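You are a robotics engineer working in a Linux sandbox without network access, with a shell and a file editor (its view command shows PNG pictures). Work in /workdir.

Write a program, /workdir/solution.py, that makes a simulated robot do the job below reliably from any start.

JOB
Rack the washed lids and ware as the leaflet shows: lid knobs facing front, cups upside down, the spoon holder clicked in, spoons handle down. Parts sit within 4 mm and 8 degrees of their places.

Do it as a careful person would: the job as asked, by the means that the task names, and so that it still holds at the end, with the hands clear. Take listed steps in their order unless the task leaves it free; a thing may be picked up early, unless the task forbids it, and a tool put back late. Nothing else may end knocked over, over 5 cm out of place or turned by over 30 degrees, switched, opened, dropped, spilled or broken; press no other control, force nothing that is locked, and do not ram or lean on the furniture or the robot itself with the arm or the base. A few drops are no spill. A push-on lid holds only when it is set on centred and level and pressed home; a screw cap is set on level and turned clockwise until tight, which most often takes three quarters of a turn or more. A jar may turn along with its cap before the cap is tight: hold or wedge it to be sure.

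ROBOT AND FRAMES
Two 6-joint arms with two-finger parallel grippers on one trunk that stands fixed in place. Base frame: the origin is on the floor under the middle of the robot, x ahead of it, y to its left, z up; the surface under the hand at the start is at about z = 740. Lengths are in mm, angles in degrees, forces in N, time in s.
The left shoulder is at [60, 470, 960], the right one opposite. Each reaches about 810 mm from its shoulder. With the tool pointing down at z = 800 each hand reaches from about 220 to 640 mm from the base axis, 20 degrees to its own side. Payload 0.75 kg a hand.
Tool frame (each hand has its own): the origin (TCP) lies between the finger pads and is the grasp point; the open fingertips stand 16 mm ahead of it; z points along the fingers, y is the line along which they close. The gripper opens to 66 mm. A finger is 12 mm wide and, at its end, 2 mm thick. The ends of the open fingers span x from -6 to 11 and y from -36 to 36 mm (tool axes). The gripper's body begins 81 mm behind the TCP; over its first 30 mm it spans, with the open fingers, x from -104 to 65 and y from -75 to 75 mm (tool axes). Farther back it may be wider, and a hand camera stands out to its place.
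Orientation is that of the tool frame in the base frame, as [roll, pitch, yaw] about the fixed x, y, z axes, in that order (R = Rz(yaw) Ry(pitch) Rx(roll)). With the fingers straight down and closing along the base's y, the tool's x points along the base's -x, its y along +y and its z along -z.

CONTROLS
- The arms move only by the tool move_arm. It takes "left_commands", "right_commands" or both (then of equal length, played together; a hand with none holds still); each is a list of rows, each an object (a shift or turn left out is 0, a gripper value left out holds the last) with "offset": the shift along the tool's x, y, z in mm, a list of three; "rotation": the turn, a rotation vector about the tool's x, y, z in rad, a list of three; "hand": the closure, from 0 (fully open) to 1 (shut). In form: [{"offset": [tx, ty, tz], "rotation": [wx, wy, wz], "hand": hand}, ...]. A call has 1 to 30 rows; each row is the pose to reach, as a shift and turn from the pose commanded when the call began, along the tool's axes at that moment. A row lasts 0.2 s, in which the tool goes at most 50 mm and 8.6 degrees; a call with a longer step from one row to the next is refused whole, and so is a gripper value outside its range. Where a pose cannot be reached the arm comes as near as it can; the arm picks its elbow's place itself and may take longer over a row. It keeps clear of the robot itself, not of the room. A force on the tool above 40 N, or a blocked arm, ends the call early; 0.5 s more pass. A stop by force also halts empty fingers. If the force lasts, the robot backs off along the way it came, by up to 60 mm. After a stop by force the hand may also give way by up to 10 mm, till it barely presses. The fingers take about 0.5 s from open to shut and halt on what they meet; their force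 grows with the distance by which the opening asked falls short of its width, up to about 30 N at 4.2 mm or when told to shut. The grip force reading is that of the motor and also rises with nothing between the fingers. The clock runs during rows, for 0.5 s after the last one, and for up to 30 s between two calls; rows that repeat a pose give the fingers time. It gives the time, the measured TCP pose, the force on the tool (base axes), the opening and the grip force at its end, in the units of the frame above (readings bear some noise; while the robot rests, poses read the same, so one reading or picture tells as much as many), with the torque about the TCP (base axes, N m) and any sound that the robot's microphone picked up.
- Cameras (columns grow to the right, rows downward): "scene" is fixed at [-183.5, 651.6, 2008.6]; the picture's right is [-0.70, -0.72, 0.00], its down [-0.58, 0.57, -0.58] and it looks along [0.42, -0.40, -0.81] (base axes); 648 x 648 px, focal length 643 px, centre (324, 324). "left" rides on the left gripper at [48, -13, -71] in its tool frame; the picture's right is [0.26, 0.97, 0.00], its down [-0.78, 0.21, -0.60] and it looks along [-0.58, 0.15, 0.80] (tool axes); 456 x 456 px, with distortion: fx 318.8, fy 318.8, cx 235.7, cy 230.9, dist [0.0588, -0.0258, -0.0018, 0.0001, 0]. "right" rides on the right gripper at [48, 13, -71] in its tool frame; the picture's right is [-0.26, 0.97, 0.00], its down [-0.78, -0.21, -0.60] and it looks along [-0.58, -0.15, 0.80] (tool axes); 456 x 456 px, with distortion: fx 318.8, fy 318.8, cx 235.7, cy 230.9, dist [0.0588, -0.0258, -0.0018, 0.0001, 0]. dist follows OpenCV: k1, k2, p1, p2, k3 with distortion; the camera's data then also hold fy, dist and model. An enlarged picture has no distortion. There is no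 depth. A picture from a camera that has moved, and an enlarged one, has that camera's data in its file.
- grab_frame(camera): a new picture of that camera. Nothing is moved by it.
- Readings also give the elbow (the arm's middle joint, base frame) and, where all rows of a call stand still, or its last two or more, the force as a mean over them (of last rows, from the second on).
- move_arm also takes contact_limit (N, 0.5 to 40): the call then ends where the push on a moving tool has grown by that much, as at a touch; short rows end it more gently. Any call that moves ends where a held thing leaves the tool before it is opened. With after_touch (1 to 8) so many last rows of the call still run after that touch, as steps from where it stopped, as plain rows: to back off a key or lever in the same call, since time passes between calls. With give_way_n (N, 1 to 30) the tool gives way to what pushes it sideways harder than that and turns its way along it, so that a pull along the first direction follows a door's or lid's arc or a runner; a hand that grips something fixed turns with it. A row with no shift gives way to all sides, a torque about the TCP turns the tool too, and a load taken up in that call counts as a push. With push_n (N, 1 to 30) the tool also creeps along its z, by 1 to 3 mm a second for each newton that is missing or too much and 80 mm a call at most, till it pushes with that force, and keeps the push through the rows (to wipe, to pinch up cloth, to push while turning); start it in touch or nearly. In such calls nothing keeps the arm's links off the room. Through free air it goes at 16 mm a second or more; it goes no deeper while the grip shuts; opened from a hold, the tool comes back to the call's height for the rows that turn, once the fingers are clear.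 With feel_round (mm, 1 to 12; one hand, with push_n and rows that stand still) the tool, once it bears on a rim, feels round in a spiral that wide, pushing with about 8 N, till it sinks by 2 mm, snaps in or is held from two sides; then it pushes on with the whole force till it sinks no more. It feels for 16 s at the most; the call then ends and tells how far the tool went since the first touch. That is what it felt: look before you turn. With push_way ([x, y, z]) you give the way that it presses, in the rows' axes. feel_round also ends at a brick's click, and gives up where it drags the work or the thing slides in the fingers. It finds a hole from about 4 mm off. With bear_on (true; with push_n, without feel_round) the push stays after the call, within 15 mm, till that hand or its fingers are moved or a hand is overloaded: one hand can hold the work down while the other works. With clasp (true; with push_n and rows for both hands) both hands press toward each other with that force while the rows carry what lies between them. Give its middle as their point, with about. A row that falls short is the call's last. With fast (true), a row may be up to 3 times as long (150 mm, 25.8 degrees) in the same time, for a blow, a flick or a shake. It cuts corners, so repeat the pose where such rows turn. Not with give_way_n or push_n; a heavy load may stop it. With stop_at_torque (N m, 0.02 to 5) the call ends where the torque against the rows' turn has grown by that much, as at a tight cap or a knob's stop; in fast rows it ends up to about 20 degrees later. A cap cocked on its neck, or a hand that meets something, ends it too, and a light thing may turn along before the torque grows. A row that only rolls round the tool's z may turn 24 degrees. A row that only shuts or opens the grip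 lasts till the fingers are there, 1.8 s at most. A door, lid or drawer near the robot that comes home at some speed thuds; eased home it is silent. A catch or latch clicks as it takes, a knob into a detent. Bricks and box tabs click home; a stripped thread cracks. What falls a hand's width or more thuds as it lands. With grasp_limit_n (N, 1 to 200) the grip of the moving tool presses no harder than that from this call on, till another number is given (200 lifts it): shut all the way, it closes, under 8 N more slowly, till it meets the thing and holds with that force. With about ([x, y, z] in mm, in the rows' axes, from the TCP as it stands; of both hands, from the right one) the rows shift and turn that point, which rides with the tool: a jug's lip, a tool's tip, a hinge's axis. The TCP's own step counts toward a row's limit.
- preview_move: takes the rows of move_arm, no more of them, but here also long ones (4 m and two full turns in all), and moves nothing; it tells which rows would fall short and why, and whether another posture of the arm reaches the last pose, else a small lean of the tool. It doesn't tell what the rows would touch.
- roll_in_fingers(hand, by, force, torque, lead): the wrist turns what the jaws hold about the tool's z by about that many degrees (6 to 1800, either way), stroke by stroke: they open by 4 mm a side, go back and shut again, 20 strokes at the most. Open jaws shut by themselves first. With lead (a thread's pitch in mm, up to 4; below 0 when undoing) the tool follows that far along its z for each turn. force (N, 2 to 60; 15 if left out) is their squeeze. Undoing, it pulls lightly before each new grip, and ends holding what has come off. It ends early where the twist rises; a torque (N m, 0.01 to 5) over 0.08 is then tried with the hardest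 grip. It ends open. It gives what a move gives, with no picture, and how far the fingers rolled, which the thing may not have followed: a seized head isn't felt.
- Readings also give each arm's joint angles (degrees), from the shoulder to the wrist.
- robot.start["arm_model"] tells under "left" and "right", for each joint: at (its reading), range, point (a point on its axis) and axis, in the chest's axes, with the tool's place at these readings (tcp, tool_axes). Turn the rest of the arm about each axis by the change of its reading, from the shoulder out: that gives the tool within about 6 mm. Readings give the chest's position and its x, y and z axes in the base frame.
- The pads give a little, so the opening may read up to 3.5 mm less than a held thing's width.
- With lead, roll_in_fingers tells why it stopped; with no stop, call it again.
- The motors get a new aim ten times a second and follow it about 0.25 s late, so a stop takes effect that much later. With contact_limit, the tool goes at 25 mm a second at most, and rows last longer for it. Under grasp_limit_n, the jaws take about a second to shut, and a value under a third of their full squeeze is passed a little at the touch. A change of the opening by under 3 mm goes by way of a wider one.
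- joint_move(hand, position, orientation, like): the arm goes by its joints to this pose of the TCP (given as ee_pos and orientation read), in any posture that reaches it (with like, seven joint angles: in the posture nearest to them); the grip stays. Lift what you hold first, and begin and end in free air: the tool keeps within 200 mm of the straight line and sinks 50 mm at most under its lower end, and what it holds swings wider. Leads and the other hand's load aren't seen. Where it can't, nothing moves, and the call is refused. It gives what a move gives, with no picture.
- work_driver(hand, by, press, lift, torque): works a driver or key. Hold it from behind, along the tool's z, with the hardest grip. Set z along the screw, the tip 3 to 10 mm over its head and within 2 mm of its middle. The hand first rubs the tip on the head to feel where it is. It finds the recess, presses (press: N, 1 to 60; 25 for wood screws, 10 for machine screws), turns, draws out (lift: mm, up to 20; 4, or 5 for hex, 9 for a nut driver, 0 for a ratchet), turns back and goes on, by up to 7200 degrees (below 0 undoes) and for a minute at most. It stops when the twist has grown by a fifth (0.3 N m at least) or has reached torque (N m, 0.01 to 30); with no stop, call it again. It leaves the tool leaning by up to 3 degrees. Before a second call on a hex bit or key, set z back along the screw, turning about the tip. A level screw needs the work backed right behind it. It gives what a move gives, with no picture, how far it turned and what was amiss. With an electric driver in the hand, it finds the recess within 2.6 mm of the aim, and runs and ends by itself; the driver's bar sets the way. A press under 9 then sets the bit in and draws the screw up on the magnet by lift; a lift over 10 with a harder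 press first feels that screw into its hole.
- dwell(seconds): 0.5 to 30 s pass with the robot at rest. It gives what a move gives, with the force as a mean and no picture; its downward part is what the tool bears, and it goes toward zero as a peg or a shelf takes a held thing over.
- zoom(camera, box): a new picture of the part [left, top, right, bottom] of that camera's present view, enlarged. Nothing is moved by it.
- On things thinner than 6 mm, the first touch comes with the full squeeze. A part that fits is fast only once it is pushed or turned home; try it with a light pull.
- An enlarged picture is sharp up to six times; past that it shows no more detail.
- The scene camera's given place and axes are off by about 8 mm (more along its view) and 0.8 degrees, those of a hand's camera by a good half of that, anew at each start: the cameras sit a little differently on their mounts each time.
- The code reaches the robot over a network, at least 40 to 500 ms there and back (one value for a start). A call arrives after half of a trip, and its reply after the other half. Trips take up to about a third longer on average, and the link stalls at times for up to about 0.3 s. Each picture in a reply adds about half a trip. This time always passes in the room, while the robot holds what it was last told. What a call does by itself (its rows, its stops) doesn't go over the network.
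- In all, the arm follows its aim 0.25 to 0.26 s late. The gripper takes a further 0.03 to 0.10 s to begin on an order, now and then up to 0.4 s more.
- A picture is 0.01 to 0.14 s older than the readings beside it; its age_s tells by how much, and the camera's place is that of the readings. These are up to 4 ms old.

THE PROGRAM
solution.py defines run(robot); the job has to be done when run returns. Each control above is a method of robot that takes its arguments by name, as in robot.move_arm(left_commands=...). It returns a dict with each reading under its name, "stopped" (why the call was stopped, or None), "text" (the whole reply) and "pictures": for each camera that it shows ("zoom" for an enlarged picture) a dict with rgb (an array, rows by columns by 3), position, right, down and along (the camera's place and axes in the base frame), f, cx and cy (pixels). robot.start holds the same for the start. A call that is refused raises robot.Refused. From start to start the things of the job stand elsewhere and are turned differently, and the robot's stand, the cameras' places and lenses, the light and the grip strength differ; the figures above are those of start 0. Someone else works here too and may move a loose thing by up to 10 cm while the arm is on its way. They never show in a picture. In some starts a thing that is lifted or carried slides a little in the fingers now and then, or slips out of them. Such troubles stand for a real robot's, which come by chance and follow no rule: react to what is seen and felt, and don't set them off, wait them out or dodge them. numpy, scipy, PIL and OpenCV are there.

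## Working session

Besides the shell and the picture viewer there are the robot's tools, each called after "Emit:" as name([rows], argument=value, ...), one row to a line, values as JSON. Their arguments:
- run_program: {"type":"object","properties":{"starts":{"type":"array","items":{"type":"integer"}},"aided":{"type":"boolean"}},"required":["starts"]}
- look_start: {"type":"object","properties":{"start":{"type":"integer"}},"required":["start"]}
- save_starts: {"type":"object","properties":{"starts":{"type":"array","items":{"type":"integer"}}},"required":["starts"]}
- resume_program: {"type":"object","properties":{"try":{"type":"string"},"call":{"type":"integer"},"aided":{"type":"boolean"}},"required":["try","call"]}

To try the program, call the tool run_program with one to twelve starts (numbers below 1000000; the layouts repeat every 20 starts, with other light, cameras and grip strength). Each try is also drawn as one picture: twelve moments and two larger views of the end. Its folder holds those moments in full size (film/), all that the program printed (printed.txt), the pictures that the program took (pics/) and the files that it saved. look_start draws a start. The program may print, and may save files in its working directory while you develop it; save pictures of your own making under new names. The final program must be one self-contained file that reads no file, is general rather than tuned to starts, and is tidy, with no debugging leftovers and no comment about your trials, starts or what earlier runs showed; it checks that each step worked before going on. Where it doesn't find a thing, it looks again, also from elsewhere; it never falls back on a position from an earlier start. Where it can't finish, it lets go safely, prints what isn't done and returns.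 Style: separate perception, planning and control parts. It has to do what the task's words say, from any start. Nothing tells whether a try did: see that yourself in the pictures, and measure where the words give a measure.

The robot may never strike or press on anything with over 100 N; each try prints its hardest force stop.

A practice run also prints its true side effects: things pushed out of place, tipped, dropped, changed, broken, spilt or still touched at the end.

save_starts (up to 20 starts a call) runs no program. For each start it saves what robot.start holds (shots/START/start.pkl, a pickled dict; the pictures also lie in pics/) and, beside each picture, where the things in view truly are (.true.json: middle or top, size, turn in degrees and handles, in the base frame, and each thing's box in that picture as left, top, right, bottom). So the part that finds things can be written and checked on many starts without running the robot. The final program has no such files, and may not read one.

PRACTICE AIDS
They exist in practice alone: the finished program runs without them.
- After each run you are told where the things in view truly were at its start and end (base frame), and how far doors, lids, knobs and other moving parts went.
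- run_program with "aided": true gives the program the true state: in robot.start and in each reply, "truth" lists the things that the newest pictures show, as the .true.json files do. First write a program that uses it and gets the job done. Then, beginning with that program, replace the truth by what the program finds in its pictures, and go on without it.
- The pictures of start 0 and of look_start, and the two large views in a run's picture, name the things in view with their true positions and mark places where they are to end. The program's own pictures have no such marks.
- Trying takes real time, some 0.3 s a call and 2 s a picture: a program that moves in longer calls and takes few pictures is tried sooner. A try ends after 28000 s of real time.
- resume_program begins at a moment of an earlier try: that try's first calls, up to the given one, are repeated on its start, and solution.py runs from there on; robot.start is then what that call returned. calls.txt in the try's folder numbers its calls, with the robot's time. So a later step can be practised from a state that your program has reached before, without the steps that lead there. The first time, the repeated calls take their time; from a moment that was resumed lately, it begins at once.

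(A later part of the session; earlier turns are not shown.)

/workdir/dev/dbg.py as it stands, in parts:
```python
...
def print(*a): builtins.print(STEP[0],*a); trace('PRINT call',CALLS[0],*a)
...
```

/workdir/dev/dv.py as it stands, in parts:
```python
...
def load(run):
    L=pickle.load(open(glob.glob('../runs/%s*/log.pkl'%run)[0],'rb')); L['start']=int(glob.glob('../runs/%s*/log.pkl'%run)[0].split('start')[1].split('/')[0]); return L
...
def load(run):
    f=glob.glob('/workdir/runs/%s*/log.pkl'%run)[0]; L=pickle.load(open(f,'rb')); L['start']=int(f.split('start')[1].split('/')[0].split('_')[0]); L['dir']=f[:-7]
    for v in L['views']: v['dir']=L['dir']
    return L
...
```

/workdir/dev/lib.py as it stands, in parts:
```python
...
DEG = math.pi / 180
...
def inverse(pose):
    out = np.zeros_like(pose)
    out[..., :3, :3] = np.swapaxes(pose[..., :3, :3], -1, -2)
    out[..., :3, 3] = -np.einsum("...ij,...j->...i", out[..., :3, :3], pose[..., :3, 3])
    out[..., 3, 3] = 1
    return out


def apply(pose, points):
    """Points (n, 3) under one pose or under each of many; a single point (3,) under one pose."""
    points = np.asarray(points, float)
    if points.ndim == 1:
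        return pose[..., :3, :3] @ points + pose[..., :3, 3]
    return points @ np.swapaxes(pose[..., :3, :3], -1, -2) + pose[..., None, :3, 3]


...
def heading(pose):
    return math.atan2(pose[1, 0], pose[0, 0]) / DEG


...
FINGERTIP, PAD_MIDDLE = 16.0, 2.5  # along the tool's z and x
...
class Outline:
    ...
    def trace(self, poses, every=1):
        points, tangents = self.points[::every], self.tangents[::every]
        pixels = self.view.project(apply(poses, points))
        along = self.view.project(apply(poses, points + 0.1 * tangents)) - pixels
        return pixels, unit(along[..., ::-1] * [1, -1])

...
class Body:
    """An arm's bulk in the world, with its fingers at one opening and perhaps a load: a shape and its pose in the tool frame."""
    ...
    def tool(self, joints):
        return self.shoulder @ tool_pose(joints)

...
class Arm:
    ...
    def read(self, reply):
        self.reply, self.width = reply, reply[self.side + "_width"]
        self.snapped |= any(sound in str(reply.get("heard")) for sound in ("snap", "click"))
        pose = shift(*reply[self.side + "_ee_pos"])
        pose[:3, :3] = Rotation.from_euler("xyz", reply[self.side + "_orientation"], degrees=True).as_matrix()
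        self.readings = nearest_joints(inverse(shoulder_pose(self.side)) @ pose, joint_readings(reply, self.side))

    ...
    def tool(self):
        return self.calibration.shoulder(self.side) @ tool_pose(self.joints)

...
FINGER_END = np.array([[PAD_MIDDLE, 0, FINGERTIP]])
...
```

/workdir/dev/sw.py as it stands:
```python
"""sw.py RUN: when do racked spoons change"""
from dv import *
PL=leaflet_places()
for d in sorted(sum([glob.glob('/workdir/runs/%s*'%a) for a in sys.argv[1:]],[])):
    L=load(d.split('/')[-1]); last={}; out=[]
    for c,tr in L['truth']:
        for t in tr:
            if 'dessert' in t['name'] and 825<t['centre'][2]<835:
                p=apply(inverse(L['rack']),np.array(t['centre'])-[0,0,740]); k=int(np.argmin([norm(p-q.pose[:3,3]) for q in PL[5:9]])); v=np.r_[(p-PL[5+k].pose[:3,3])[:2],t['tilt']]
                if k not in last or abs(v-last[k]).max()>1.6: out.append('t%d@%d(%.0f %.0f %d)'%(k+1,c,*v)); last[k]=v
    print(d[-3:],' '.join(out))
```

```bash
cd /workdir/dev; for s in 220 222 224 227 229 231 235 237; do echo "== $s"; cut -c1-90 ../runs/033_start$s/printed.txt | uniq -c | awk '{$1=$1};1' | head -24; done
```

```text
== 220
1 drop large lid
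1 [1] Trouble: the large lid has slipped out of the left hand.
1 drop small lid
1 [3] Trouble: the small lid has slipped out of the left hand.
1 drop spoon
1 [5] Trouble: the spoon has slipped out of the right hand.
1 drop spoon
1 [6] Trouble: the spoon has slipped out of the right hand.
1 [6] Trouble: the spoon has slid in the right hand.
1 drop tumbler
2 [9] Trouble: the tumbler has slipped out of the left hand.
1 drop bowl
1 [12] Trouble: the bowl has slipped out of the right hand.
1 [12] Trouble: the right hand cannot put the bowl down as it holds it.
1 drop bowl
1 [13] Trouble: the bowl has slipped out of the right hand.
1 [13] Trouble: the right hand does not get to its grip.
1 [13] Trouble: the fingers closed to 48 mm, which is not the bowl.
1 [12] All the ware is in the rack.
1 [12] The large lid in slot 2 leans by 10 degrees.
1 [12] The medium lid in slot 3 leans by 12 degrees.
1 [12] The small lid in slot 4 leans by 15 degrees.
1 [12] The spoon in tube 1 leans by 10 degrees.
1 [12] calls 1876 t 3620 cpu 449 real 5297
== 222
1 drop spoon
1 [5] Trouble: the spoon has slipped out of the right hand.
2 [5] Trouble: the spoon is not where it was.
1 [5] Trouble: the right hand does not get to its grip.
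1 [5] Trouble: the right arm was stopped: stopped in row 3 (right hand): the force on the to
1 [5] Trouble: the right arm was stopped: stopped in row 2 (right hand): the force on the to
1 drop spoon
1 [6] Trouble: the spoon has slipped out of the right hand.
1 [6] Trouble: the right hand does not get to its grip.
1 drop spoon
1 [8] Trouble: the spoon has slipped out of the right hand.
1 [5] Trouble: the right arm was stopped: stopped in row 3 (right hand): the force on the to
1 [5] Trouble: the right arm was stopped: stopped in row 2 (right hand): the force on the to
1 [5] Trouble: the right arm was stopped: stopped in row 3 (right hand): the force on the to
2 [5] Trouble: the right arm was stopped: stopped in row 2 (right hand): the force on the to
1 [5] Trouble: the right arm was stopped: stopped in row 3 (right hand): the force on the to
2 [5] Trouble: the right arm was stopped: stopped in row 2 (right hand): the force on the to
4 [5] Trouble: the right hand does not get to its grip.
6 [9] Trouble: the right hand does not get to its grip.
6 [10] Trouble: the right hand does not get to its grip.
1 drop tumbler
1 [11] Trouble: the tumbler has slipped out of the left hand.
6 [12] Trouble: there is no way to bring the bowl to its place.
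6 [13] Trouble: the right hand does not get to its grip.
== 224
1 drop small lid
2 [3] Trouble: the small lid has slipped out of the left hand.
1 [3] Trouble: the left arm was stopped: stopped in row 1 (left hand): the held thing left t
1 [4] Trouble: the holder has slipped out of the right hand.
1 drop spoon
1 [5] Trouble: the spoon has slipped out of the right hand.
2 [5] Trouble: there is no way to bring the spoon to its place.
1 [5] Trouble: the right arm was stopped: stopped in row 1 (right hand): the force on the to
2 [5] Trouble: the right hand does not get to its grip.
1 drop spoon
1 [7] Trouble: the spoon has slipped out of the right hand.
1 [7] Trouble: the right arm was stopped: stopped in row 1 (right hand): the force on the to
2 [7] Trouble: the right hand does not get to its grip.
1 [7] Trouble: the right arm was stopped: stopped in row 1 (right hand): the force on the to
1 [7] Trouble: the right hand does not get to its grip.
1 [8] Trouble: the spoon is not where it was.
1 drop spoon
1 [8] Trouble: the spoon has slipped out of the right hand.
1 [8] Trouble: the spoon is not where it was.
1 [8] Trouble: the fingers closed to 19 mm, which is not the spoon.
1 [8] Trouble: the right arm was stopped: stopped in row 2 (right hand): the force on the to
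1 [8] Trouble: the fingers closed to 14 mm, which is not the spoon.
3 [8] Trouble: the right arm was stopped: stopped in row 2 (right hand): the force on the to
1 [8] Trouble: the right hand does not get to its grip.
== 227
1 drop small lid
1 [3] Trouble: the small lid has slipped out of the left hand.
1 drop spoon
1 [5] Trouble: the spoon has slipped out of the right hand.
1 [5] Trouble: the fingers closed to 5 mm, which is not the spoon.
1 [5] Trouble: the spoon is not where it was.
1 drop spoon
1 [6] Trouble: the spoon has slipped out of the right hand.
1 drop spoon
1 [8] Trouble: the spoon has slipped out of the right hand.
1 [8] Trouble: the right hand does not get to its grip.
1 drop tumbler
1 [10] Trouble: the tumbler has slipped out of the left hand.
1 drop tumbler
1 [11] Trouble: the tumbler has slipped out of the left hand.
1 drop bowl
1 [12] Trouble: the bowl has slipped out of the right hand.
1 [6] All the ware is in the rack.
1 [6] The medium lid in slot 3 leans by 12 degrees.
1 [6] The small lid in slot 4 leans by 15 degrees.
1 [6] The spoon in tube 1 is turned by 56 degrees.
1 [6] calls 1449 t 2682 cpu 579 real 4320
== 229
1 [4] Trouble: the right arm was stopped: stopped in row 4 (right hand): the force on the to
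1 [4] Trouble: the rack has been pushed.
1 [5] Trouble: the fingers closed to 5 mm, which is not the spoon.
1 [5] Trouble: the spoon is not where it was.
1 drop spoon
1 [6] Trouble: the spoon has slipped out of the right hand.
1 [6] Trouble: the spoon was not seen in the right hand.
1 [7] Trouble: the right hand does not get to its grip.
1 [7] Trouble: the right hand finds no grip on the spoon.
1 drop tumbler
1 [9] Trouble: the tumbler has slipped out of the left hand.
1 drop tumbler
1 [10] Trouble: the tumbler has slipped out of the left hand.
1 drop tumbler
1 [11] Trouble: the tumbler has slipped out of the left hand.
1 drop bowl
1 [13] Trouble: the bowl has slipped out of the right hand.
1 [8] All the ware is in the rack.
1 [8] The medium lid in slot 3 leans by 12 degrees.
1 [8] The small lid in slot 4 leans by 15 degrees.
1 [8] The spoon in tube 1 is turned by 91 degrees.
1 [8] The spoon in tube 2 is turned by 49 degrees.
1 [8] The spoon in tube 3 is turned by 44 degrees.
1 [8] calls 1577 t 2900 cpu 388 real 4492
== 231
1 drop medium lid
1 [2] Trouble: the medium lid has slipped out of the left hand.
1 drop small lid
1 [3] Trouble: the small lid has slipped out of the left hand.
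1 drop spoon
1 [5] Trouble: the spoon has slipped out of the right hand.
1 drop spoon
1 [6] Trouble: the spoon has slipped out of the right hand.
1 [6] Trouble: the right hand does not get to its grip.
1 drop spoon
1 [7] Trouble: the spoon has slipped out of the right hand.
1 drop spoon
1 [8] Trouble: the spoon has slipped out of the right hand.
1 [3] Trouble: there is no way to bring the small lid to its place.
1 drop tumbler
1 [9] Trouble: the tumbler has slipped out of the left hand.
1 drop tumbler
1 [10] Trouble: the tumbler has slipped out of the left hand.
1 drop tumbler
1 [11] Trouble: the tumbler has slipped out of the left hand.
1 drop bowl
1 [12] Trouble: the bowl has slipped out of the right hand.
1 drop bowl
1 [13] Trouble: the bowl has slipped out of the right hand.
== 235
1 drop spoon
1 [5] Trouble: the spoon has slipped out of the right hand.
2 [5] Trouble: the right arm was stopped: stopped in row 2 (right hand): the force on the to
1 [5] Trouble: the right arm was stopped: stopped in row 3 (right hand): the force on the to
1 [5] Trouble: the right arm was stopped: stopped in row 2 (right hand): the force on the to
1 [5] Trouble: the right arm was stopped: stopped in row 3 (right hand): the force on the to
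1 drop spoon
1 [7] Trouble: the spoon has slipped out of the right hand.
1 [7] Trouble: the right hand does not get to its grip.
3 [5] Trouble: the right hand does not get to its grip.
1 [5] Trouble: the right arm was stopped: stopped in row 2 (right hand): the force on the to
1 [5] Trouble: the right hand does not get to its grip.
1 [5] Trouble: the right arm was stopped: stopped in row 2 (right hand): the force on the to
1 [5] Trouble: the right hand does not get to its grip.
2 [5] Trouble: the right arm was stopped: stopped in row 2 (right hand): the force on the to
1 [5] Trouble: the spoon does not stay where it is.
1 [5] Trouble: the fingers closed to 4 mm, which is not the spoon.
1 [5] Trouble: the right arm was stopped: stopped in row 1 (right hand): the force on the to
1 drop tumbler
1 [9] Trouble: the tumbler has slipped out of the left hand.
1 drop tumbler
1 [10] Trouble: the tumbler has slipped out of the left hand.
1 drop bowl
1 [12] Trouble: the bowl has slipped out of the right hand.
== 237
1 drop large lid
1 [1] Trouble: the large lid has slipped out of the left hand.
1 drop medium lid
1 [2] Trouble: the medium lid has slipped out of the left hand.
1 drop spoon
1 [5] Trouble: the spoon has slipped out of the right hand.
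1 [5] Trouble: the right arm was stopped: stopped in row 2 (right hand): the force on the to
1 [5] Trouble: the right hand does not get to its grip.
1 [5] Trouble: the right arm was stopped: stopped in row 2 (right hand): the force on the to
2 [5] Trouble: the right hand does not get to its grip.
1 drop spoon
1 [7] Trouble: the spoon has slipped out of the right hand.
1 [8] Trouble: the spoon is not where it was.
1 [8] Trouble: the spoon was not seen in the right hand.
4 [8] Trouble: there is no way to bring the spoon to its place.
1 [5] Trouble: the right arm was stopped: stopped in row 1 (right hand): the force on the to
2 [5] Trouble: the right hand does not get to its grip.
1 [5] Trouble: the right arm was stopped: stopped in row 2 (right hand): the force on the to
1 [5] Trouble: the fingers closed to 11 mm, which is not the spoon.
1 [5] Trouble: the right hand does not get to its grip.
1 [7] Trouble: there is no way to bring the spoon to its place.
6 [8] Trouble: there is no way to bring the spoon to its place.
1 [5] Trouble: the right arm was stopped: stopped in row 2 (right hand): the force on the to
2 [5] Trouble: the right hand does not get to its grip.
```

```bash
cd /workdir/dev; f=../runs/033_start229/trace.txt; a=$(grep -n "STEP 4" $f | head -1 | cut -d: -f1); b=$(grep -n "STEP 9" $f | head -1 | cut -d: -f1); sed -n "${a},${b}p" $f | grep -v "fit#.*rack\|settle" | cut -c1-190 | head -120; python3 sw.py 033_start229 | cut -c1-600
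```

```text
STEP 4 holder call 273 t 577 cpu 64
  fit#64 c277 fit_unmoved holder [87, 86] sup 0.97 {0: 96, 1: 97} seen 1.9 tw [ 0.3  0.2  0.1  0.1 -0.  -0. ]
  fit#65 c281 fit_unmoved holder [88, 87, 86] sup 0.96 {0: 92, 1: 96, 2: 97} seen 2.5 tw [-0.1  0.1  0.   0.   0.  -0. ]
  shut c294 right: width 22.3 force 32.9 az -23 el 60 [   6.   30.  105.  -39.   22. -117.]
  fit#66 c297 check_grip holder [89, 90] sup 0.89 {0: 99, 1: 78} seen 1.0 tw [-0.7  0.1  0.  -0.4  0.1  0. ]
 > carry right to seat [630.6 -48.4  14. ] c298
  fit#68 c306 check_grip holder [92, 93, 94] sup 0.95 {0: 98, 1: 84, 2: 95} seen 1.7 tw [-0.6 -0.2  0.8  0.1  0.   0.4]
  down c310 20:(-4.3 -2.6 -8.7|1) 16:(0.8 -0.1 1.9|1) 11:(1.7 0.6 5.4|3)
  fit#69 c312 check_grip holder [95, 96] sup 0.97 {0: 99, 1: 96} seen 1.4 tw [ 0.3  0.1 -0.4 -0.   0.   0. ]
  down c324 7:(0.5 0.0 1.3|5) 3:(0.7 -1.6 1.1|6)
  fit#70 c336 set_down holder [97, 98] sup 0.97 {0: 96, 1: 97} seen 1.4 tw [ 3.5 -0.2  4.  -0.9 -4.5 -0.2]
 > let_go right c336
  fit#71 c341 measure holder [99, 100] sup 0.96 {0: 94, 1: 96} seen 1.6 tw [  2.9   0.6   4.9 -10.7  -3.3  -0.4]
  fit#72 c345 measure holder [99, 100, 101] sup 0.94 {0: 94, 1: 95, 2: 91} seen 2.5 tw [ 0.3  0.   0.5 -0.1 -0.1  0.2]
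  fit#73 c348 sight holder [102] sup 0.89 {0: 89} seen 1.0 tw [ 0.  -0.5 -0.1 -0.5 -0.1  0.1]
  fit#74 c352 sight holder [103, 102] sup 0.89 {0: 90, 1: 88} seen 1.6 tw [-0.1 -0.1  0.  -0.1  0.  -0. ]
  shut c358 right: width 22.3 force 33.2 az 52 el 51 [ 28.  52.  63.  29.  31. 122.]
  fit#75 c360 check_grip holder [104] sup 0.94 {0: 94} seen 0.5 tw [ 0.6 -0.1 -1.7 -1.2  0.7  0.5]
 > carry right to seat [630.6 -48.4  14. ] c361
  fit#77 c366 check_grip holder [106, 107, 108] sup 0.92 {0: 96, 1: 82, 2: 92} seen 1.7 tw [ 0.3  0.  -0.3  0.1  0.   0.1]
  down c372 20:(0.9 -0.4 1.5|3) 16:(0.1 -0.5 -3.6|1) 11:(0.2 0.0 -0.2|4)
  fit#78 c374 check_grip holder [109, 110] sup 0.96 {0: 95, 1: 96} seen 1.4 tw [-0.  -0.   0.2 -0.   0.   0. ]
  down c376 7:(1.7 1.8 1.9|6) 3:(1.7 1.8 5.7|6)
  fit#79 c380 check_grip holder [111, 112] sup 0.95 {0: 94, 1: 95} seen 1.4 tw [ 0.1  0.  -0.1  0.4 -1.2  0.8]
  down c392 7:(0.0 1.5 2.1|4) 3:(1.5 -0.7 -2.5|6)
  fit#80 c404 set_down holder [113, 114] sup 0.97 {0: 98, 1: 96} seen 1.3 tw [ 2.  -0.1  2.5 -0.6 -2.7 -0.1]
 > let_go right c404
  fit#81 c409 measure holder [115, 116] sup 0.91 {0: 82, 1: 95} seen 1.5 tw [ 1.6  1.   3.2 -6.9 -1.8 -0.4]
  fit#82 c412 measure holder [115, 116, 117] sup 0.93 {0: 78, 1: 96, 2: 97} seen 2.4 tw [ 0.2 -0.3  0.5 -0.1 -0.2  0.4]
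  fit#83 c416 sight holder [119, 118] sup 0.94 {0: 93, 1: 97} seen 1.0 tw [ 0.1 -0.  -0.1  0.   0.  -0. ]
  fit#84 c419 sight holder [120, 119, 118] sup 0.93 {0: 91, 1: 93, 2: 95} seen 1.6 tw [-0.7  0.1  0.3 -0.2  0.3 -0.3]
  shut c431 right: width 22.3 force 33.0 az 55 el 55 [ 28.  55.  56.  24.  39. 128.]
  !! call 432 move_arm stops so far: 1, the hardest at 40 N / stopped in row 4 (right hand): the force on the tool passed its limit at 40 N (the readings are from after the stop); the comman
  in fill move_on pick slide follow play
PRINT call 432 Trouble: the right arm was stopped: stopped in row 4 (right hand): the force on the tool passed its limit at 40 N (the readings are from after the stop); the commanded pose is
 > withdraw left c434
 > withdraw right c434
  in fill move_on check_rack
PRINT call 438 Trouble: the rack has been pushed.
 > withdraw left c440
 > withdraw right c440
 > carry right to seat [628.3 -50.3  14. ] c441
  fit#87 c447 check_grip holder [123, 124, 125] sup 0.95 {0: 96, 1: 85, 2: 96} seen 1.6 tw [ 1.2  0.  -0.3 -0.5  0.1  0.8]
  down c459 20:(-1.0 -0.9 -1.1|2) 16:(-1.0 1.4 1.2|3) 11:(-0.4 -0.4 -0.7|3)
  fit#88 c461 check_grip holder [126, 127] sup 0.96 {0: 95, 1: 96} seen 1.4 tw [-0.  -0.1  0.4 -0.   0.   0. ]
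  down c464 7:(0.4 -0.1 2.6|-5) 3:(3.2 0.7 6.1|8)
  fit#89 c468 check_grip holder [128, 129] sup 0.96 {0: 95, 1: 95} seen 1.4 tw [-0.  -0.  -0.  -0.2 -0.1  0.4]
  down c474 7:(0.1 0.2 0.1|3) 3:(1.4 0.4 2.8|6)
  fit#90 c483 set_down holder [130, 131] sup 0.97 {0: 95, 1: 97} seen 1.3 tw [ 1.4 -0.1  1.2 -0.4 -1.3 -0.3]
 > let_go right c483
  fit#91 c488 measure holder [132, 133] sup 0.94 {0: 94, 1: 94} seen 1.5 tw [ 0.7  0.2  1.4 -0.  -1.2 -0.5]
 > click_in c488
  shut c490 right: width 0.0 force 24.9 az 67 el 60 [ 26.  52.  51.  24.  55. 131.]
  !! call 503 move_arm heard: snap / stops so far: 1, the hardest at 40 N
  down c503 8:(-0.2 1.1 -0.8|5) 4:(-0.0 0.4 1.1|5) -0:(0.5 0.1 3.3|6) -4:(1.9 0.3 7.6|7) -8:(2.4 0.3 11.3|10) -12:(3.2 -0.5 14.0|11) -16:(3.5 0.2 17.4|13) -20:(4.4 1.8 20.2|12)
  fit#92 c510 measure holder [134, 135, 136] sup 0.96 {0: 96, 1: 96, 2: 96} seen 2.0 tw [ 0.3 -0.3 -3.3 -0.3  1.2  0.4]
  RESULT 4 seat OK [0.7 0.3 1.2 0.3 0. ] 
STEP 5 spoon call 510 t 891 cpu 86
  fit#93 c514 fit_unmoved spoon [138, 137] sup 0.98 {0: 95, 1: 100} seen 2.0 tw [-0.   0.2 -0.  -0.   0.  -0.2]
  fit#94 c518 fit_unmoved spoon [139, 138, 137] sup 0.96 {0: 93, 1: 95, 2: 100} seen 3.0 tw [ 0.  -0.2  0.1 -0.   0.   0. ]
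  shut c523 right: width 24.8 force 32.9 az 81 el 70 [  10.   22.  130.   43.   29. -121.]
  fit#95 c525 check_grip spoon [140] sup 0.96 {0: 96} seen 0.9 tw [ 0.9 -0.  -0.6  0.3 -0.7  0.4]
 > carry right to tube 1 [636.    3.5  91.2] c526
  fit#97 c532 check_grip spoon [142, 143, 144] sup 0.85 {0: 80, 1: 94, 2: 86} seen 1.9 tw [-1.2  0.1  0.4  0.9  1.  -0.1]
  down c541 62:(-0.5 0.3 -3.2|3) 54:(0.5 1.4 0.3|4) 46:(-3.7 -1.6 -12.4|-0) 38:(-0.1 -1.7 0.8|3) 31:(0.5 0.5 3.1|4) 23:(0.4 -0.7 -1.1|4) 15:(0.8 0.1 0.4|4) 7:(-0.6 -0.1 -0.7|4)
  fit#98 c543 check_grip spoon [145, 146] sup 0.88 {0: 86, 1: 90} seen 1.0 tw [-1.   0.1 -0.  -0.  -0.  -0. ]
  down c547 4:(0.3 0.5 0.7|5) 0:(-0.6 0.3 0.1|4)
 > let_go right c555
  fit#99 c561 measure spoon [147, 148, 149] sup 0.88 {0: 90, 1: 82, 2: 89} seen 1.8 tw [  1.3  -0.4   0.8 -12.    1.5  -3.4]
  fit#100 c564 measure spoon [147, 148, 149, 150] sup 0.83 {0: 85, 1: 80, 2: 90, 3: 74} seen 2.4 tw [ 0.2 -0.1  0.2 -1.2  0.  -0. ]
 > touch_up c564
  fit#102 c570 sight spoon [152, 147, 148, 149, 150] sup 0.85 {0: 91, 1: 90, 2: 84, 3: 87, 4: 72} seen 2.9 tw [-0.5  0.   0.   0.   0.2  0.2]
  shut c585 right: width 5.0 force 32.8 az 5 el 24 [ 49.  66.  35. -67.  44.  89.]
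  in fill touch_up pick
PRINT call 586 Trouble: the fingers closed to 5 mm, which is not the spoon.
 > withdraw left c588
 > withdraw right c588
 > touch_up c593
  fit#104 c598 sight spoon [154, 147, 148, 149, 150] sup 0.74 {0: 30, 1: 90, 2: 82, 3: 87, 4: 80} seen 3.0 tw [ 0.3 -0.2  0.   1.  -0.3 -0.2]
  fit#105 c602 sight spoon [156, 155] sup 0.59 {0: 41, 1: 76} seen 1.2 tw [  0.2  -1.1  -3.3 -11.6   3.   -1.4]
  fit#106 c607 sight spoon [157, 158, 159] sup 0.42 {0: 36, 1: 37, 2: 52} seen 1.9 tw [ 2.2 -5.9 -1.9 -7.  -6.3  3.2]
  fit#107 c607 find_things spoon [157, 158, 159] sup 0.71 {0: 70, 1: 59, 2: 76} seen 1.7 tw [-0.6  2.6 -2.5  0.  -0.1 -0.4]
  in fill touch_up pick approach look_over
PRINT call 607 Trouble: the spoon is not where it was.
 > withdraw left c609
 > withdraw right c609
 > seek c611
 > examine c611
  fit#108 c621 measure spoon [160, 161, 162, 163] sup 0.53 {0: 43, 1: 40, 2: 78, 3: 49} seen 2.4 tw [-1.2 -1.4  7.7 -0.3 -3.7  1.1]
  fit#109 c621 measure spoon [160, 161, 162, 163] sup 0.44 {0: 43, 1: 38, 2: 45, 3: 49} seen 2.4 tw [-0.9 -3.6 -7.3  5.6  4.8 -1.4]
  fit#110 c621 measure spoon [160, 161, 162, 163] sup 0.51 {0: 45, 1: 36, 2: 74, 3: 47} seen 2.4 tw [-0.5 -3.3  2.8 -9.8  1.2 -4.2]
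  fit#111 c621 measure spoon [160, 161, 162, 163] sup 0.47 {0: 49, 1: 30, 2: 43, 3: 56} seen 2.1 tw [ 3.1 -3.5 -3.9 -2.4 -3.2 -2.3]
  fit#112 c621 measure spoon [160, 161, 162, 163] sup 0.41 {0: 11, 1: 69, 2: 49, 3: 32} seen 2.6 tw [ 7.1  4.9 -4.3  1.2  2.3  4.4]
  fit#113 c621 measure spoon [160, 161, 162, 163] sup 0.60 {0: 41, 1: 89, 2: 47, 3: 61} seen 2.4 tw [-0.  -1.6 -5.4 -9.2  9.8 -4.9]
  fit#114 c621 measure spoon [160, 161, 162, 163] sup 0.72 {0: 63, 1: 87, 2: 69, 3: 67} seen 2.4 tw [  0.6  -2.8   1.5 -14.8  -2.   -5.7]
  fit#115 c621 measure spoon [160, 161, 162, 163] sup 0.47 {0: 58, 1: 50, 2: 42, 3: 33} seen 2.7 tw [  0.   -1.7  -2.4  -0.5   7.7 -10.3]
  fit#116 c621 measure spoon [160, 161, 162, 163] sup 0.55 {0: 72, 1: 32, 2: 87, 3: 25} seen 2.4 tw [ -0.7  -7.8   3.3   3.3  -3.3 -10.5]
  fit#117 c621 measure spoon [160, 161, 162, 163] sup 0.49 {0: 27, 1: 35, 2: 80, 3: 49} seen 2.0 tw [-5.8 -2.7  2.3  5.5 -1.8 -0.6]
  fit#118 c621 measure spoon [160, 161, 162, 163] sup 0.83 {0: 74, 1: 89, 2: 90, 3: 78} seen 2.4 tw [ 0.8 -3.3 -0.3  0.7  2.4 -2.9]
  fit#119 c621 measure spoon [160, 161, 162, 163] sup 0.83 {0: 70, 1: 87, 2: 96, 3: 76} seen 2.4 tw [ -0.4  -3.5   7.6   0.7 -10.3  -3. ]
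  fit#120 c621 measure spoon [160, 161, 162, 163] sup 0.55 {0: 62, 1: 81, 2: 41, 3: 34} seen 2.5 tw [  0.7  -1.3   8.7   0.1 -14.1  -0.4]
  fit#121 c621 measure spoon [160, 161, 162, 163] sup 0.50 {0: 36, 1: 43, 2: 70, 3: 47} seen 2.4 tw [ 0.9 -3.3  8.  -0.9 -3.9  3.3]
 > touch_up c621
 > touch_up c621
  RESULT 5 tube 1 OK [-0.2  2.4  0.9 10.  90.8] yaw 91
STEP 6 spoon call 621 t 1092 cpu 101
  fit#122 c624 fit_unmoved spoon [165, 164] sup 0.96 {0: 94, 1: 96} seen 2.0 tw [ 0.3 -0.2 -0.1  0.   0.  -0.2]
  fit#123 c627 fit_unmoved spoon [166, 165, 164] sup 0.96 {0: 100, 1: 93, 2: 96} seen 2.7 tw [ 0.2 -0.  -0.   0.  -0.  -0. ]
  shut c631 right: width 7.4 force 32.8 az 91 el 70 [ 14.  29. 115.  35.  37.  74.]
  fit#124 c634 check_grip spoon [167, 168] sup 1.00 {0: 100, 1: 100} seen 0.5 tw [-0.5 -0.  -0.1  0.2 -1.2  0.1]
DROP c635 spoon tilt 23 [ 432.4 -294.9   82. ]
  !! call 636 move_arm heard: thud / stops so far: 1, the hardest at 40 N
  shut c638 right: width 0.0 force 23.9 az 76 el 49 [  5.  21. 123.  67.  43.  40.]
  in fill move_on mind_load
PRINT call 638 Trouble: the spoon has slipped out of the right hand.
 > withdraw left c640
 > withdraw right c640
 > seek c642
  fit#125 c651 seek spoon [169, 170, 171, 172] sup 0.59 {0: 56, 1: 54, 2: 55, 3: 68} seen 3.4 tw [-5.1 18.6  0.2  0.2 -6.1 21.1]
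  fit#126 c651 find_things spoon [169, 170, 171, 172] sup 0.84 {0: 92, 1: 80, 2: 75, 3: 86} seen 4.0 tw [ 0.2 -0.7  1.2 -0.  -0.  -0. ]
229 t1@558(11 -2 84) t1@595(7 -8 78) t2@762(2 -5 100) t3@904(0 -4 102) t3@954(3 -5 100) t2@954(1 -5 102) t4@1014(5 -4 94) t4@1055(3 -5 99) t3@1093(1 -5 101) t4@1108(11 -2 86)
```

```bash
cd /workdir/dev; f=../runs/033_start222/trace.txt; a=$(grep -n "STEP 9" $f | head -1 | cut -d: -f1); sed -n "${a},$((a+48))p" $f | grep -v "fit#.*rack" | cut -c1-170; grep -n "settle" $f | awk 'NR%6==0' | cut -c1-90 | head -40
```

```text
STEP 9 tumbler call 1198 t 2228 cpu 212
  fit#224 c1202 fit_unmoved tumbler [314, 313] sup 0.87 {0: 83, 1: 89} seen 2.0 tw [ 0.5  0.4  0.3 -0.1 -0.  -0. ]
  fit#225 c1204 fit_unmoved tumbler [315, 314, 313] sup 0.92 {0: 100, 1: 83, 2: 91} seen 3.0 tw [ 0.2 -0.4 -0.1 -0.  -0.  -0. ]
  settle [ 0.5 -1.   1.5] -> [ 0.2  1.4 -0.1] 10 calls
  shut c1217 left: width 48.3 force 23.9 az -120 el 75 [  8.  53.  51. -12.  85. -51.]
  fit#226 c1220 check_grip tumbler [316, 317] sup 0.90 {0: 91, 1: 89} seen 1.9 tw [ 1.6 -0.   0.5 -0.6 -0.1  1.2]
 > carry left to spot [419.5  -8.9  14. ] c1221
  fit#228 c1228 check_grip tumbler [319, 320, 321] sup 0.86 {0: 82, 1: 86, 2: 89} seen 2.7 tw [-0.5  0.   1.  -0.9  0.   3.1]
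  settle [-0.4 -3.  -0.5] -> [-0.1 -0.4  0.4] 3 calls
  down c1236 33:(0.6 -3.6 4.3|2) 26:(-0.4 0.3 0.1|3) 20:(-0.8 0.5 -0.0|4) 13:(-1.0 0.5 -1.5|4) 6:(-0.7 0.2 0.5|3)
  fit#229 c1238 check_grip tumbler [322, 323] sup 0.89 {0: 88, 1: 89} seen 1.9 tw [ 0.6 -0.2 -0.9  0.   0.   0. ]
  settle [ 0.6 -0.4  1.3] -> [-0.1 -0.4 -0.5] 1 calls
  down c1241 3:(1.4 0.5 -0.8|3) 1:(0.7 0.9 -1.3|1)
 > let_go left c1241
  fit#230 c1247 measure tumbler [324, 325, 326] sup 0.81 {0: 93, 1: 50, 2: 77} seen 2.3 tw [ 1.2 -0.2  0.5  0.  -0.1 -2.2]
  fit#231 c1250 fit_unmoved tumbler [327] sup 0.75 {0: 74} seen 1.0 tw [ 0.1 -0.5  0.  -0.   0.   0. ]
  fit#232 c1252 fit_unmoved tumbler [328, 327] sup 0.81 {0: 92, 1: 74} seen 1.5 tw [ 0.2  0.4 -0.4 -0.   0.   0. ]
  settle [12.2 -8.3 15.7] -> [ 12.5 -10.2   3.8] 12 calls
  in fill move_on pick reach
PRINT call 1266 Trouble: the right hand does not get to its grip.
 > withdraw left c1268
 > withdraw right c1268
  fit#233 c1274 fit_unmoved tumbler [330, 329] sup 0.82 {0: 86, 1: 78} seen 2.0 tw [ 0.2 -0.1 -0.3 -0.3 -0.1  0. ]
  fit#234 c1276 fit_unmoved tumbler [331, 330, 329] sup 0.86 {0: 94, 1: 86, 2: 78} seen 3.0 tw [-0.3 -0.  -0.  -0.1  0.   0. ]
  settle [ 16.3 -11.6  16.3] -> [12.1 -9.2  8.3] 12 calls
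  in fill move_on pick reach
PRINT call 1290 Trouble: the right hand does not get to its grip.
 > withdraw left c1292
 > withdraw right c1292
  fit#235 c1298 fit_unmoved tumbler [333, 332] sup 0.81 {0: 87, 1: 75} seen 2.0 tw [ 0.4 -0.3 -0.1 -0.1 -0.   0. ]
  fit#236 c1301 fit_unmoved tumbler [334, 333, 332] sup 0.86 {0: 94, 1: 87, 2: 75} seen 3.0 tw [-0.4  0.2 -0.1 -0.   0.2  0. ]
  settle [13.2 -8.7 23. ] -> [ 20.1 -11.6  20.6] 12 calls
  in fill move_on pick reach
PRINT call 1315 Trouble: the right hand does not get to its grip.
 > withdraw left c1317
 > withdraw right c1317
  fit#237 c1324 fit_unmoved tumbler [336, 335] sup 0.81 {0: 83, 1: 79} seen 2.0 tw [ 1.4 -6.4 -0.5 -0.   0.1  0. ]
  fit#238 c1326 fit_unmoved tumbler [337, 336, 335] sup 0.83 {0: 90, 1: 81, 2: 76} seen 3.0 tw [-0.6 -0.6  0.5  0.   0.   0. ]
  settle [ 18.3 -11.9  23.5] -> [17.6 -7.9 22.7] 12 calls
  in fill move_on pick reach
PRINT call 1340 Trouble: the right hand does not get to its grip.
 > withdraw left c1342
 > withdraw right c1342
  fit#239 c1349 fit_unmoved tumbler [339, 338] sup 0.83 {0: 86, 1: 79} seen 2.0 tw [ 0.5  0.1 -0.2 -0.1 -0.1  0. ]
  fit#240 c1352 fit_unmoved tumbler [340, 339, 338] sup 0.84 {0: 87, 1: 85, 2: 79} seen 2.6 tw [-0.2 -0.3  0.6  0.1 -0.1  0. ]
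  settle [12.2 -8.2 15.4] -> [ 14.9 -10.3   8.1] 12 calls
  in fill move_on pick reach
PRINT call 1366 Trouble: the right hand does not get to its grip.
70:  settle [-0.  -1.2 -2.8] -> [0.6 0.3 0.4] 2 calls
104:  settle [ 0.1 -0.8 -1.8] -> [ 0.1 -0.8 -1.8] 0 calls
138:  settle [-1.1  1.1 -1.9] -> [-0.1 -0.5 -0.4] 2 calls
154:  settle [0.2 1.4 1.5] -> [-0.5 -0.   1.3] 4 calls
248:  settle [-0.1 -1.1  4.1] -> [ 0.3 -0.6  0.3] 1 calls
311:  settle [-0.  -0.3 -2.6] -> [-0.  -0.3 -2.6] 0 calls
362:  in fill move_on pick reach settle slide follow play
416:  settle [-5.   0.2  1.5] -> [-0.2 -0.9  0.3] 5 calls
462:  settle [ 9.5 -9.4 17.7] -> [ 9.3 -7.4 11.9] 12 calls
500:  settle [ 16.3 -11.6  16.3] -> [12.1 -9.2  8.3] 12 calls
537:  settle [ 0.8 -0.8  0.5] -> [0.1 0.1 0.4] 3 calls
575:  settle [ 20.  -11.9  24.6] -> [ 24.  -13.4  23.9] 12 calls
628:  settle [-3.7 -1.7  3.1] -> [ 0.   0.4 -0.5] 3 calls
702:  settle [ 11.2 -11.5  21.4] -> [  8.6 -11.3  20.9] 12 calls
756:  settle [12.  -9.2 17.2] -> [10.9 -7.2 11.4] 12 calls
800:  settle [ 16.2 -15.2  23.3] -> [ 16.4 -11.8  22.2] 12 calls
840:  settle [16.6 -8.  24.3] -> [17.5 -7.8 23.4] 12 calls
888:  settle [10.6 -5.1 16.4] -> [ 9.3 -7.   8.3] 12 calls
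```

```bash
cd /workdir/dev; f=../runs/033_start222/trace.txt; sed -n "418,464p" $f | grep -v "fit#" | cut -c1-260; python3 - <<'EOF'
from dv import *
L=load('033_start222'); M={m[0]:m for m in L['moves']}
for s in L['servo']:
    if s['side']=='right' and 1020<s['call']<1135 and s['n']>4: print(s['call'],s['n'],(s['j1']-s['goal']).round(1),[M[c][1] for c in (s['call']-2,s['call']-1)],str(M[s['call']][3].get('stopped'))[:60])
EOF
```

```text
  settle [0.1 1.  0.5] -> [-0.3  0.5 -0.6] 1 calls
  down c1023 4:(-1.1 0.0 -0.5|3) 0:(-0.1 0.2 0.8|7)
 > let_go right c1030
  RESULT 8 tube 4 OK [2.7 0.4 0.5 2.7 0.1] yaw 0
STEP 5 spoon call 1035 t 1932 cpu 194
  !! call 1046 move_arm stops so far: 9, the hardest at 48 N / stopped in row 2 (right hand): the force on the tool passed its limit at 46 N (the readings are from after the stop); the commanded pose is now the measured one
  in fill move_on pick reach settle slide follow play
PRINT call 1046 Trouble: the right arm was stopped: stopped in row 2 (right hand): the force on the tool passed its limit at 46 N (the readings are from after the stop); the commanded pose is now the measured one.
 > withdraw left c1048
 > withdraw right c1048
  !! call 1068 move_arm stops so far: 10, the hardest at 48 N / stopped in row 2 (right hand): the force on the tool passed its limit at 40 N (the readings are from after the stop); the commanded pose is now the measured one
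  in fill move_on pick reach settle slide follow play
PRINT call 1068 Trouble: the right arm was stopped: stopped in row 2 (right hand): the force on the tool passed its limit at 40 N (the readings are from after the stop); the commanded pose is now the measured one.
 > withdraw left c1070
 > withdraw right c1070
  settle [ 1.5 -0.2  5.2] -> [2.6 0.2 4.2] 12 calls
  in fill move_on pick reach
PRINT call 1100 Trouble: the right hand does not get to its grip.
 > withdraw left c1102
 > withdraw right c1102
  settle [ 7.9 -9.  14.6] -> [ 12.5 -10.3  14.9] 12 calls
  in fill move_on pick reach
PRINT call 1126 Trouble: the right hand does not get to its grip.
 > withdraw left c1128
 > withdraw right c1128
  settle [ 9.5 -9.4 17.7] -> [ 9.3 -7.4 11.9] 12 calls
  in fill move_on pick reach
PRINT call 1166 Trouble: the right hand does not get to its grip.
1032 7 [ 0.2 -0.6  0.9  0.9 -0.1 -1. ] ['move_arm', 'move_arm'] None
1039 18 [ 0.1 -0.5  0.7  0.4 -0.3 -0.4] ['zoom', 'move_arm'] None
1042 25 [-0.  -0.1  0.2  0.4 -0.1 -0.2] ['grab_frame', 'move_arm'] None
1044 5 [-0.1 -0.3  0.2  0.3  0.1 -0.4] ['move_arm', 'grab_frame'] None
1052 30 [ 0.5 -0.1 -0.1 -0.6  0.1  0.7] ['move_arm', 'joint_move'] None
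1055 13 [-0.2 -0.1  0.   0.3  0.1 -0.5] ['zoom', 'move_arm'] None
1057 6 [-0.1  0.   0.2  0.1 -0.1 -0.5] ['move_arm', 'grab_frame'] None
1059 21 [-0.1  0.   0.2 -0.1  0.  -0.2] ['move_arm', 'grab_frame'] None
1063 17 [ 0.1  0.1 -0.2 -0.2  0.1  0.3] ['zoom', 'move_arm'] None
1065 5 [-0.  -0.2  0.1 -0.4 -0.   0.2] ['move_arm', 'grab_frame'] None
1074 23 [-0.1 -0.3 -0.6  0.1 -0.  -0.4] ['move_arm', 'joint_move'] None
1077 13 [-0.  -0.1 -0.  -0.   0.1  0.1] ['zoom', 'move_arm'] None
1079 6 [-0.2 -0.1  0.2  0.1 -0.1 -0.2] ['move_arm', 'grab_frame'] None
1081 21 [ 0.   0.1 -0.2 -0.1  0.2  0.1] ['move_arm', 'grab_frame'] None
1085 17 [-0.1 -0.  -0.1  0.1  0.2 -0.1] ['zoom', 'move_arm'] None
1087 5 [-0.1  0.  -0.1  0.2  0.1 -0.1] ['move_arm', 'grab_frame'] None
1105 22 [ 0.4 -0.  -0.1 -0.3 -0.1  0. ] ['move_arm', 'move_arm'] None
1108 13 [-0.1 -0.2  0.4  0.2 -0.3 -0.3] ['zoom', 'move_arm'] None
1111 18 [-0.   0.1 -0.   0.2 -0.2  0.1] ['grab_frame', 'move_arm'] None
1113 5 [-0.5 -0.7  0.  -0.1  0.3  0.7] ['move_arm', 'grab_frame'] None
1131 21 [-3.6 -0.8 -2.1  0.5  0.8 -1.2] ['move_arm', 'move_arm'] None
1134 13 [-2.5 -2.6 -1.3 -0.4  1.9  0.5] ['zoom', 'move_arm'] None
```

```bash
cd /workdir/dev; cat > dr.py <<'EOF'
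"""where dropped spoons lay, and the reach that followed"""
from dv import *
import re
for d in sorted(glob.glob('/workdir/runs/033_start*')):
    L=load(d.split('/')[-1]); txt=open(d+'/trace.txt').read(); M={m[0]:m[3] for m in L['moves']}
    ev=[(int(c),'F' if 'force' in t else 'G') for c,t in re.findall(r'PRINT call (\d+) Trouble: the right (arm was stopped.*|hand does not get)',txt)]
    ev+=[(int(c),'w%.0f'%float(w)) for c,w in re.findall(r'shut c(\d+) right: width ([\d.]+)',txt) if float(w)>.5]
    n=0
    for c,k in sorted(ev):
        F=[f for f in L['fits'] if f['call']<c and f['kind']!='rack']
        if F[-1]['kind']!='spoon' or F[-1]['pose'][2,3]>40: continue
        P=F[-1]['pose']
        if abs(P[2,3]-14.7)<1.5 and P[2,2]>.998 and k[0]=='w' and abs(abs(heading(P))-90)<7: continue
        S=[s for s in L['servo'] if s['side']=='right' and s['call']<=c]; B=Body('right',L['shoulders']['right'],20); T=B.tool(S[-1]['goal']); T1=B.tool(S[-1]['j1']); g=apply(inverse(P)@T,[PAD_MIDDLE,0,FINGERTIP])
        n+=1
        if n<9: print(d[-3:],c,k.ljust(4),'spoon',P[:3,3].round(),'hd %4.0f pitch %3.0f roll %3.0f'%(heading(P),P[2,0]/DEG,P[2,1]/DEG),'grip x %3.0f el %2.0f'%(g[0],-math.asin(T[2,2])/DEG),'tip aim z %.1f'%apply(T,FINGER_END[0])[2],'lag',(apply(T1,FINGER_END[0])-apply(T,FINGER_END[0])).round(1),'F',np.round(M[S[-1]['call']]['right_ft_force']))
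EOF
python3 dr.py
```

```text
220 470 w25  spoon [ 363. -260.   16.] hd  -91 pitch   0 roll  -0 grip x  48 el 60 tip aim z 10.6 lag [-0.1 -0.5 -0. ] F [  9.   1. -10.]
220 515 w25  spoon [ 373. -313.   14.] hd  -45 pitch  -5 roll   6 grip x  49 el 65 tip aim z 5.6 lag [ 1.3 -0.9  2.3] F [ 1. -6. 27.]
220 578 w7   spoon [ 413. -264.   16.] hd -112 pitch   0 roll   0 grip x   9 el 80 tip aim z 10.3 lag [0.5 0.1 0.5] F [ 7.  5. -8.]
220 609 w7   spoon [ 425. -249.   18.] hd -144 pitch  -2 roll  -0 grip x  15 el 78 tip aim z 11.4 lag [-0.2  0.4 -0.2] F [-8. -4.  4.]
220 871 w7   spoon [ 448. -257.   17.] hd  -89 pitch   1 roll   0 grip x   9 el 81 tip aim z 11.4 lag [0.3 0.8 0.4] F [3. 1. 5.]
220 960 w7   spoon [ 493. -262.   16.] hd  -91 pitch   0 roll   0 grip x   8 el 70 tip aim z 10.7 lag [0.1 0.5 0.2] F [-10.  -4.   5.]
222 558 G    spoon [ 389. -288.   10.] hd  -93 pitch   2 roll -26 grip x  49 el 61 tip aim z 6.2 lag [ 4.1 -3.2  5.6] F [ 1. -8. 33.]
222 580 F    spoon [ 390. -287.    9.] hd  -93 pitch   2 roll -23 grip x   7 el 54 tip aim z 5.6 lag [ 6.4 -9.1 14.9] F [-4. -1.  5.]
222 602 F    spoon [ 390. -287.   10.] hd  -93 pitch   2 roll -23 grip x  15 el 65 tip aim z 5.2 lag [ 7.2 -2.3 13.8] F [-2. -1.  6.]
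222 665 G    spoon [ 492. -278.   14.] hd  -93 pitch  -2 roll  10 grip x   8 el 66 tip aim z 8.4 lag [ 4.6 -2.3  6.8] F [ 4. -3. 19.]
222 687 w8   spoon [ 493. -277.   15.] hd  -98 pitch  -1 roll   9 grip x   1 el 57 tip aim z 9.8 lag [0.3 0.1 0.6] F [-8. -3.  6.]
222 882 F    spoon [ 390. -286.    9.] hd  -93 pitch   2 roll -22 grip x   1 el 55 tip aim z 5.6 lag [  7.7 -10.2  16.3] F [-2. -2.  4.]
222 905 F    spoon [ 390. -286.   10.] hd  -93 pitch   2 roll -21 grip x  15 el 67 tip aim z 4.6 lag [ 6.8 -2.6 14.2] F [-2. -0.  4.]
222 921 F    spoon [ 391. -286.    9.] hd  -93 pitch   2 roll -22 grip x   1 el 55 tip aim z 5.7 lag [ 8.  -9.9 16.1] F [ 2. -1.  3.]
224 568 w25  spoon [ 395. -308.   16.] hd  -90 pitch  -0 roll  -0 grip x  48 el 60 tip aim z 10.7 lag [ 0.4  0.  -0.3] F [-8. -1.  4.]
224 620 F    spoon [ 414. -337.   16.] hd  -63 pitch  -5 roll   6 grip x   4 el 82 tip aim z 9.5 lag [ 0.5 -1.   4.2] F [ 6.  2. -4.]
224 652 G    spoon [ 414. -337.   17.] hd  -64 pitch  -4 roll   2 grip x   4 el 85 tip aim z 10.5 lag [2.3 0.5 3.8] F [-2. -5. 30.]
224 682 G    spoon [ 414. -337.   16.] hd  -65 pitch  -4 roll   1 grip x  13 el 56 tip aim z 10.2 lag [ 4.6 -3.7  5.9] F [-10.  -4.  26.]
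224 697 w7   spoon [ 482. -308.   16.] hd  -90 pitch  -0 roll   0 grip x   9 el 80 tip aim z 10.5 lag [-0.1  0.   0.2] F [4. 1. 4.]
224 756 w7   spoon [ 525. -308.   17.] hd  -90 pitch  -0 roll   0 grip x   9 el 80 tip aim z 10.6 lag [0.2 0.7 0.6] F [ 9.  2. -6.]
224 787 F    spoon [ 519. -323.   19.] hd  -79 pitch -10 roll   7 grip x  15 el 68 tip aim z 10.4 lag [ 2.6 -2.6  5.7] F [ 3.  1. -0.]
224 813 G    spoon [ 520. -323.   19.] hd  -79 pitch -10 roll   6 grip x  48 el 49 tip aim z 6.7 lag [ 2.3 -3.4  3.6] F [-2. -3. 21.]
227 495 w25  spoon [ 393. -302.   17.] hd  -90 pitch   0 roll  -0 grip x  49 el 70 tip aim z 10.4 lag [0.4 0.7 0.5] F [-3. -0. -5.]
227 538 w8   spoon [ 409. -304.   16.] hd  -71 pitch   0 roll  10 grip x   2 el 68 tip aim z 10.3 lag [0.7 0.6 0.1] F [ 4. -0.  6.]
227 634 w7   spoon [ 438. -303.   16.] hd  -81 pitch   0 roll   0 grip x   8 el 70 tip aim z 10.2 lag [ 0.4 -0.6 -0.1] F [-3. -1. -7.]
227 662 w7   spoon [ 411. -308.   15.] hd  -78 pitch  -1 roll   0 grip x   8 el 69 tip aim z 8.8 lag [0.5 0.7 0.4] F [1. 1. 9.]
227 833 G    spoon [ 504. -311.   16.] hd -101 pitch   0 roll   0 grip x   8 el 70 tip aim z 10.6 lag [ 2.9 -1.3  4.8] F [ 0. -5. 22.]
227 852 w25  spoon [ 504. -311.   16.] hd -101 pitch   0 roll   0 grip x  48 el 60 tip aim z 10.1 lag [ 0.1  0.5 -0.3] F [11.  1. -7.]
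229 661 w8   spoon [ 457. -273.   19.] hd  -64 pitch   0 roll   0 grip x   8 el 70 tip aim z 13.5 lag [-0.9 -0.4 -0.2] F [11.  3. -8.]
229 726 w7   spoon [ 537. -266.   12.] hd  -36 pitch  -1 roll   0 grip x   8 el 69 tip aim z 6.6 lag [-0.1  0.2 -0.6] F [-19.  -5.   6.]
229 795 G    spoon [ 422. -312.   16.] hd  -88 pitch  -0 roll   0 grip x   9 el 80 tip aim z 9.6 lag [ 4.9 -0.6  8.9] F [ 4. -4. 32.]
229 975 w7   spoon [ 446. -297.   16.] hd  -92 pitch  -0 roll  -0 grip x   8 el 70 tip aim z 10.8 lag [-0.4 -0.6  0.3] F [10.  2. -9.]
231 409 w26  spoon [ 388. -381.   15.] hd -107 pitch  -4 roll   2 grip x  48 el 56 tip aim z 6.3 lag [ 0.2 -0.6 -0.1] F [-7.  1.  6.]
231 655 G    spoon [ 416. -323.   14.] hd  -24 pitch  -5 roll   9 grip x   9 el 72 tip aim z 7.7 lag [2.5 0.4 4.3] F [-4. -5. 29.]
231 678 w7   spoon [ 418. -323.   14.] hd  -24 pitch  -5 roll   9 grip x  13 el 54 tip aim z 8.3 lag [ 0.4 -0.9  0.6] F [-8. -6. 12.]
231 762 w8   spoon [ 450. -404.   14.] hd  -85 pitch  -5 roll   5 grip x   9 el 74 tip aim z 7.1 lag [ 0.3 -0.3 -0.6] F [-1. -1.  6.]
231 855 w8   spoon [ 602. -318.   11.] hd  -69 pitch  -1 roll   1 grip x   8 el 69 tip aim z 5.3 lag [-0.3  1.   0.4] F [12.  2.  9.]
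235 342 w25  spoon [ 426. -515.   17.] hd  -96 pitch   0 roll   0 grip x  48 el 52 tip aim z 11.5 lag [ 0.3 -0.8 -0. ] F [-0.  1. -8.]
235 370 F    spoon [ 399. -540.   10.] hd  -58 pitch  -6 roll  -7 grip x   8 el 63 tip aim z 3.4 lag [ 4.4 -6.1 13. ] F [ 1. -2.  2.]
235 386 F    spoon [ 398. -540.   10.] hd  -58 pitch  -6 roll  -6 grip x  15 el 73 tip aim z 2.2 lag [ 3.1 -3.2 12.6] F [ 1. -1.  6.]
235 402 F    spoon [ 398. -539.    9.] hd  -58 pitch  -5 roll  -6 grip x   1 el 54 tip aim z 4.0 lag [ 7.7 -8.4 13.4] F [ 1. -0.  2.]
235 418 F    spoon [ 399. -539.   10.] hd  -58 pitch  -6 roll  -6 grip x  15 el 73 tip aim z 2.3 lag [ 3.5 -2.2 12.8] F [ 0. -1.  6.]
235 434 F    spoon [ 399. -539.   10.] hd  -58 pitch  -6 roll  -7 grip x   1 el 53 tip aim z 4.8 lag [ 6.9 -7.6 14.4] F [0. 0. 3.]
235 506 w7   spoon [ 512. -523.   16.] hd  -95 pitch   0 roll   0 grip x   8 el 70 tip aim z 10.6 lag [ 0.5  0.1 -0.7] F [ 3. -0.  4.]
235 544 G    spoon [ 440. -526.   16.] hd  -63 pitch   0 roll   0 grip x   8 el 70 tip aim z 10.2 lag [ 2.2 -2.3  5. ] F [ 2. -5. 30.]
237 416 w25  spoon [ 352. -256.   16.] hd  -90 pitch   0 roll  -0 grip x  49 el 70 tip aim z 10.2 lag [-0.4  0.  -0.4] F [-7. -3.  6.]
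237 444 F    spoon [ 323. -229.   11.] hd  -88 pitch  -3 roll -19 grip x  51 el 52 tip aim z 10.0 lag [ 5.  -8.4 11.3] F [ 1. -2.  5.]
237 471 G    spoon [ 323. -228.   12.] hd  -88 pitch  -3 roll -17 grip x   8 el 61 tip aim z 6.1 lag [3.1 0.1 3.7] F [-2. -8. 32.]
237 487 F    spoon [ 324. -226.   12.] hd  -88 pitch  -3 roll -16 grip x  51 el 64 tip aim z 9.9 lag [ 3.2 -5.  10.4] F [-0. -3.  6.]
237 519 G    spoon [ 324. -227.   11.] hd  -88 pitch  -2 roll -17 grip x   0 el 45 tip aim z 7.1 lag [2.4 2.1 5.2] F [-8.  1. 29.]
237 547 G    spoon [ 324. -227.   12.] hd  -88 pitch  -3 roll -18 grip x  15 el 68 tip aim z 5.6 lag [ 3.3 -0.8  3.3] F [-0. -8. 32.]
237 563 w7   spoon [ 396. -253.   16.] hd  -90 pitch   0 roll   0 grip x   9 el 80 tip aim z 10.6 lag [0.6 0.3 0. ] F [-8. -5.  5.]
237 684 w8   spoon [ 480. -290.   18.] hd  -64 pitch  -9 roll   2 grip x   8 el 61 tip aim z 11.3 lag [-0.  -0.1  0.1] F [-6. -3.  8.]
```

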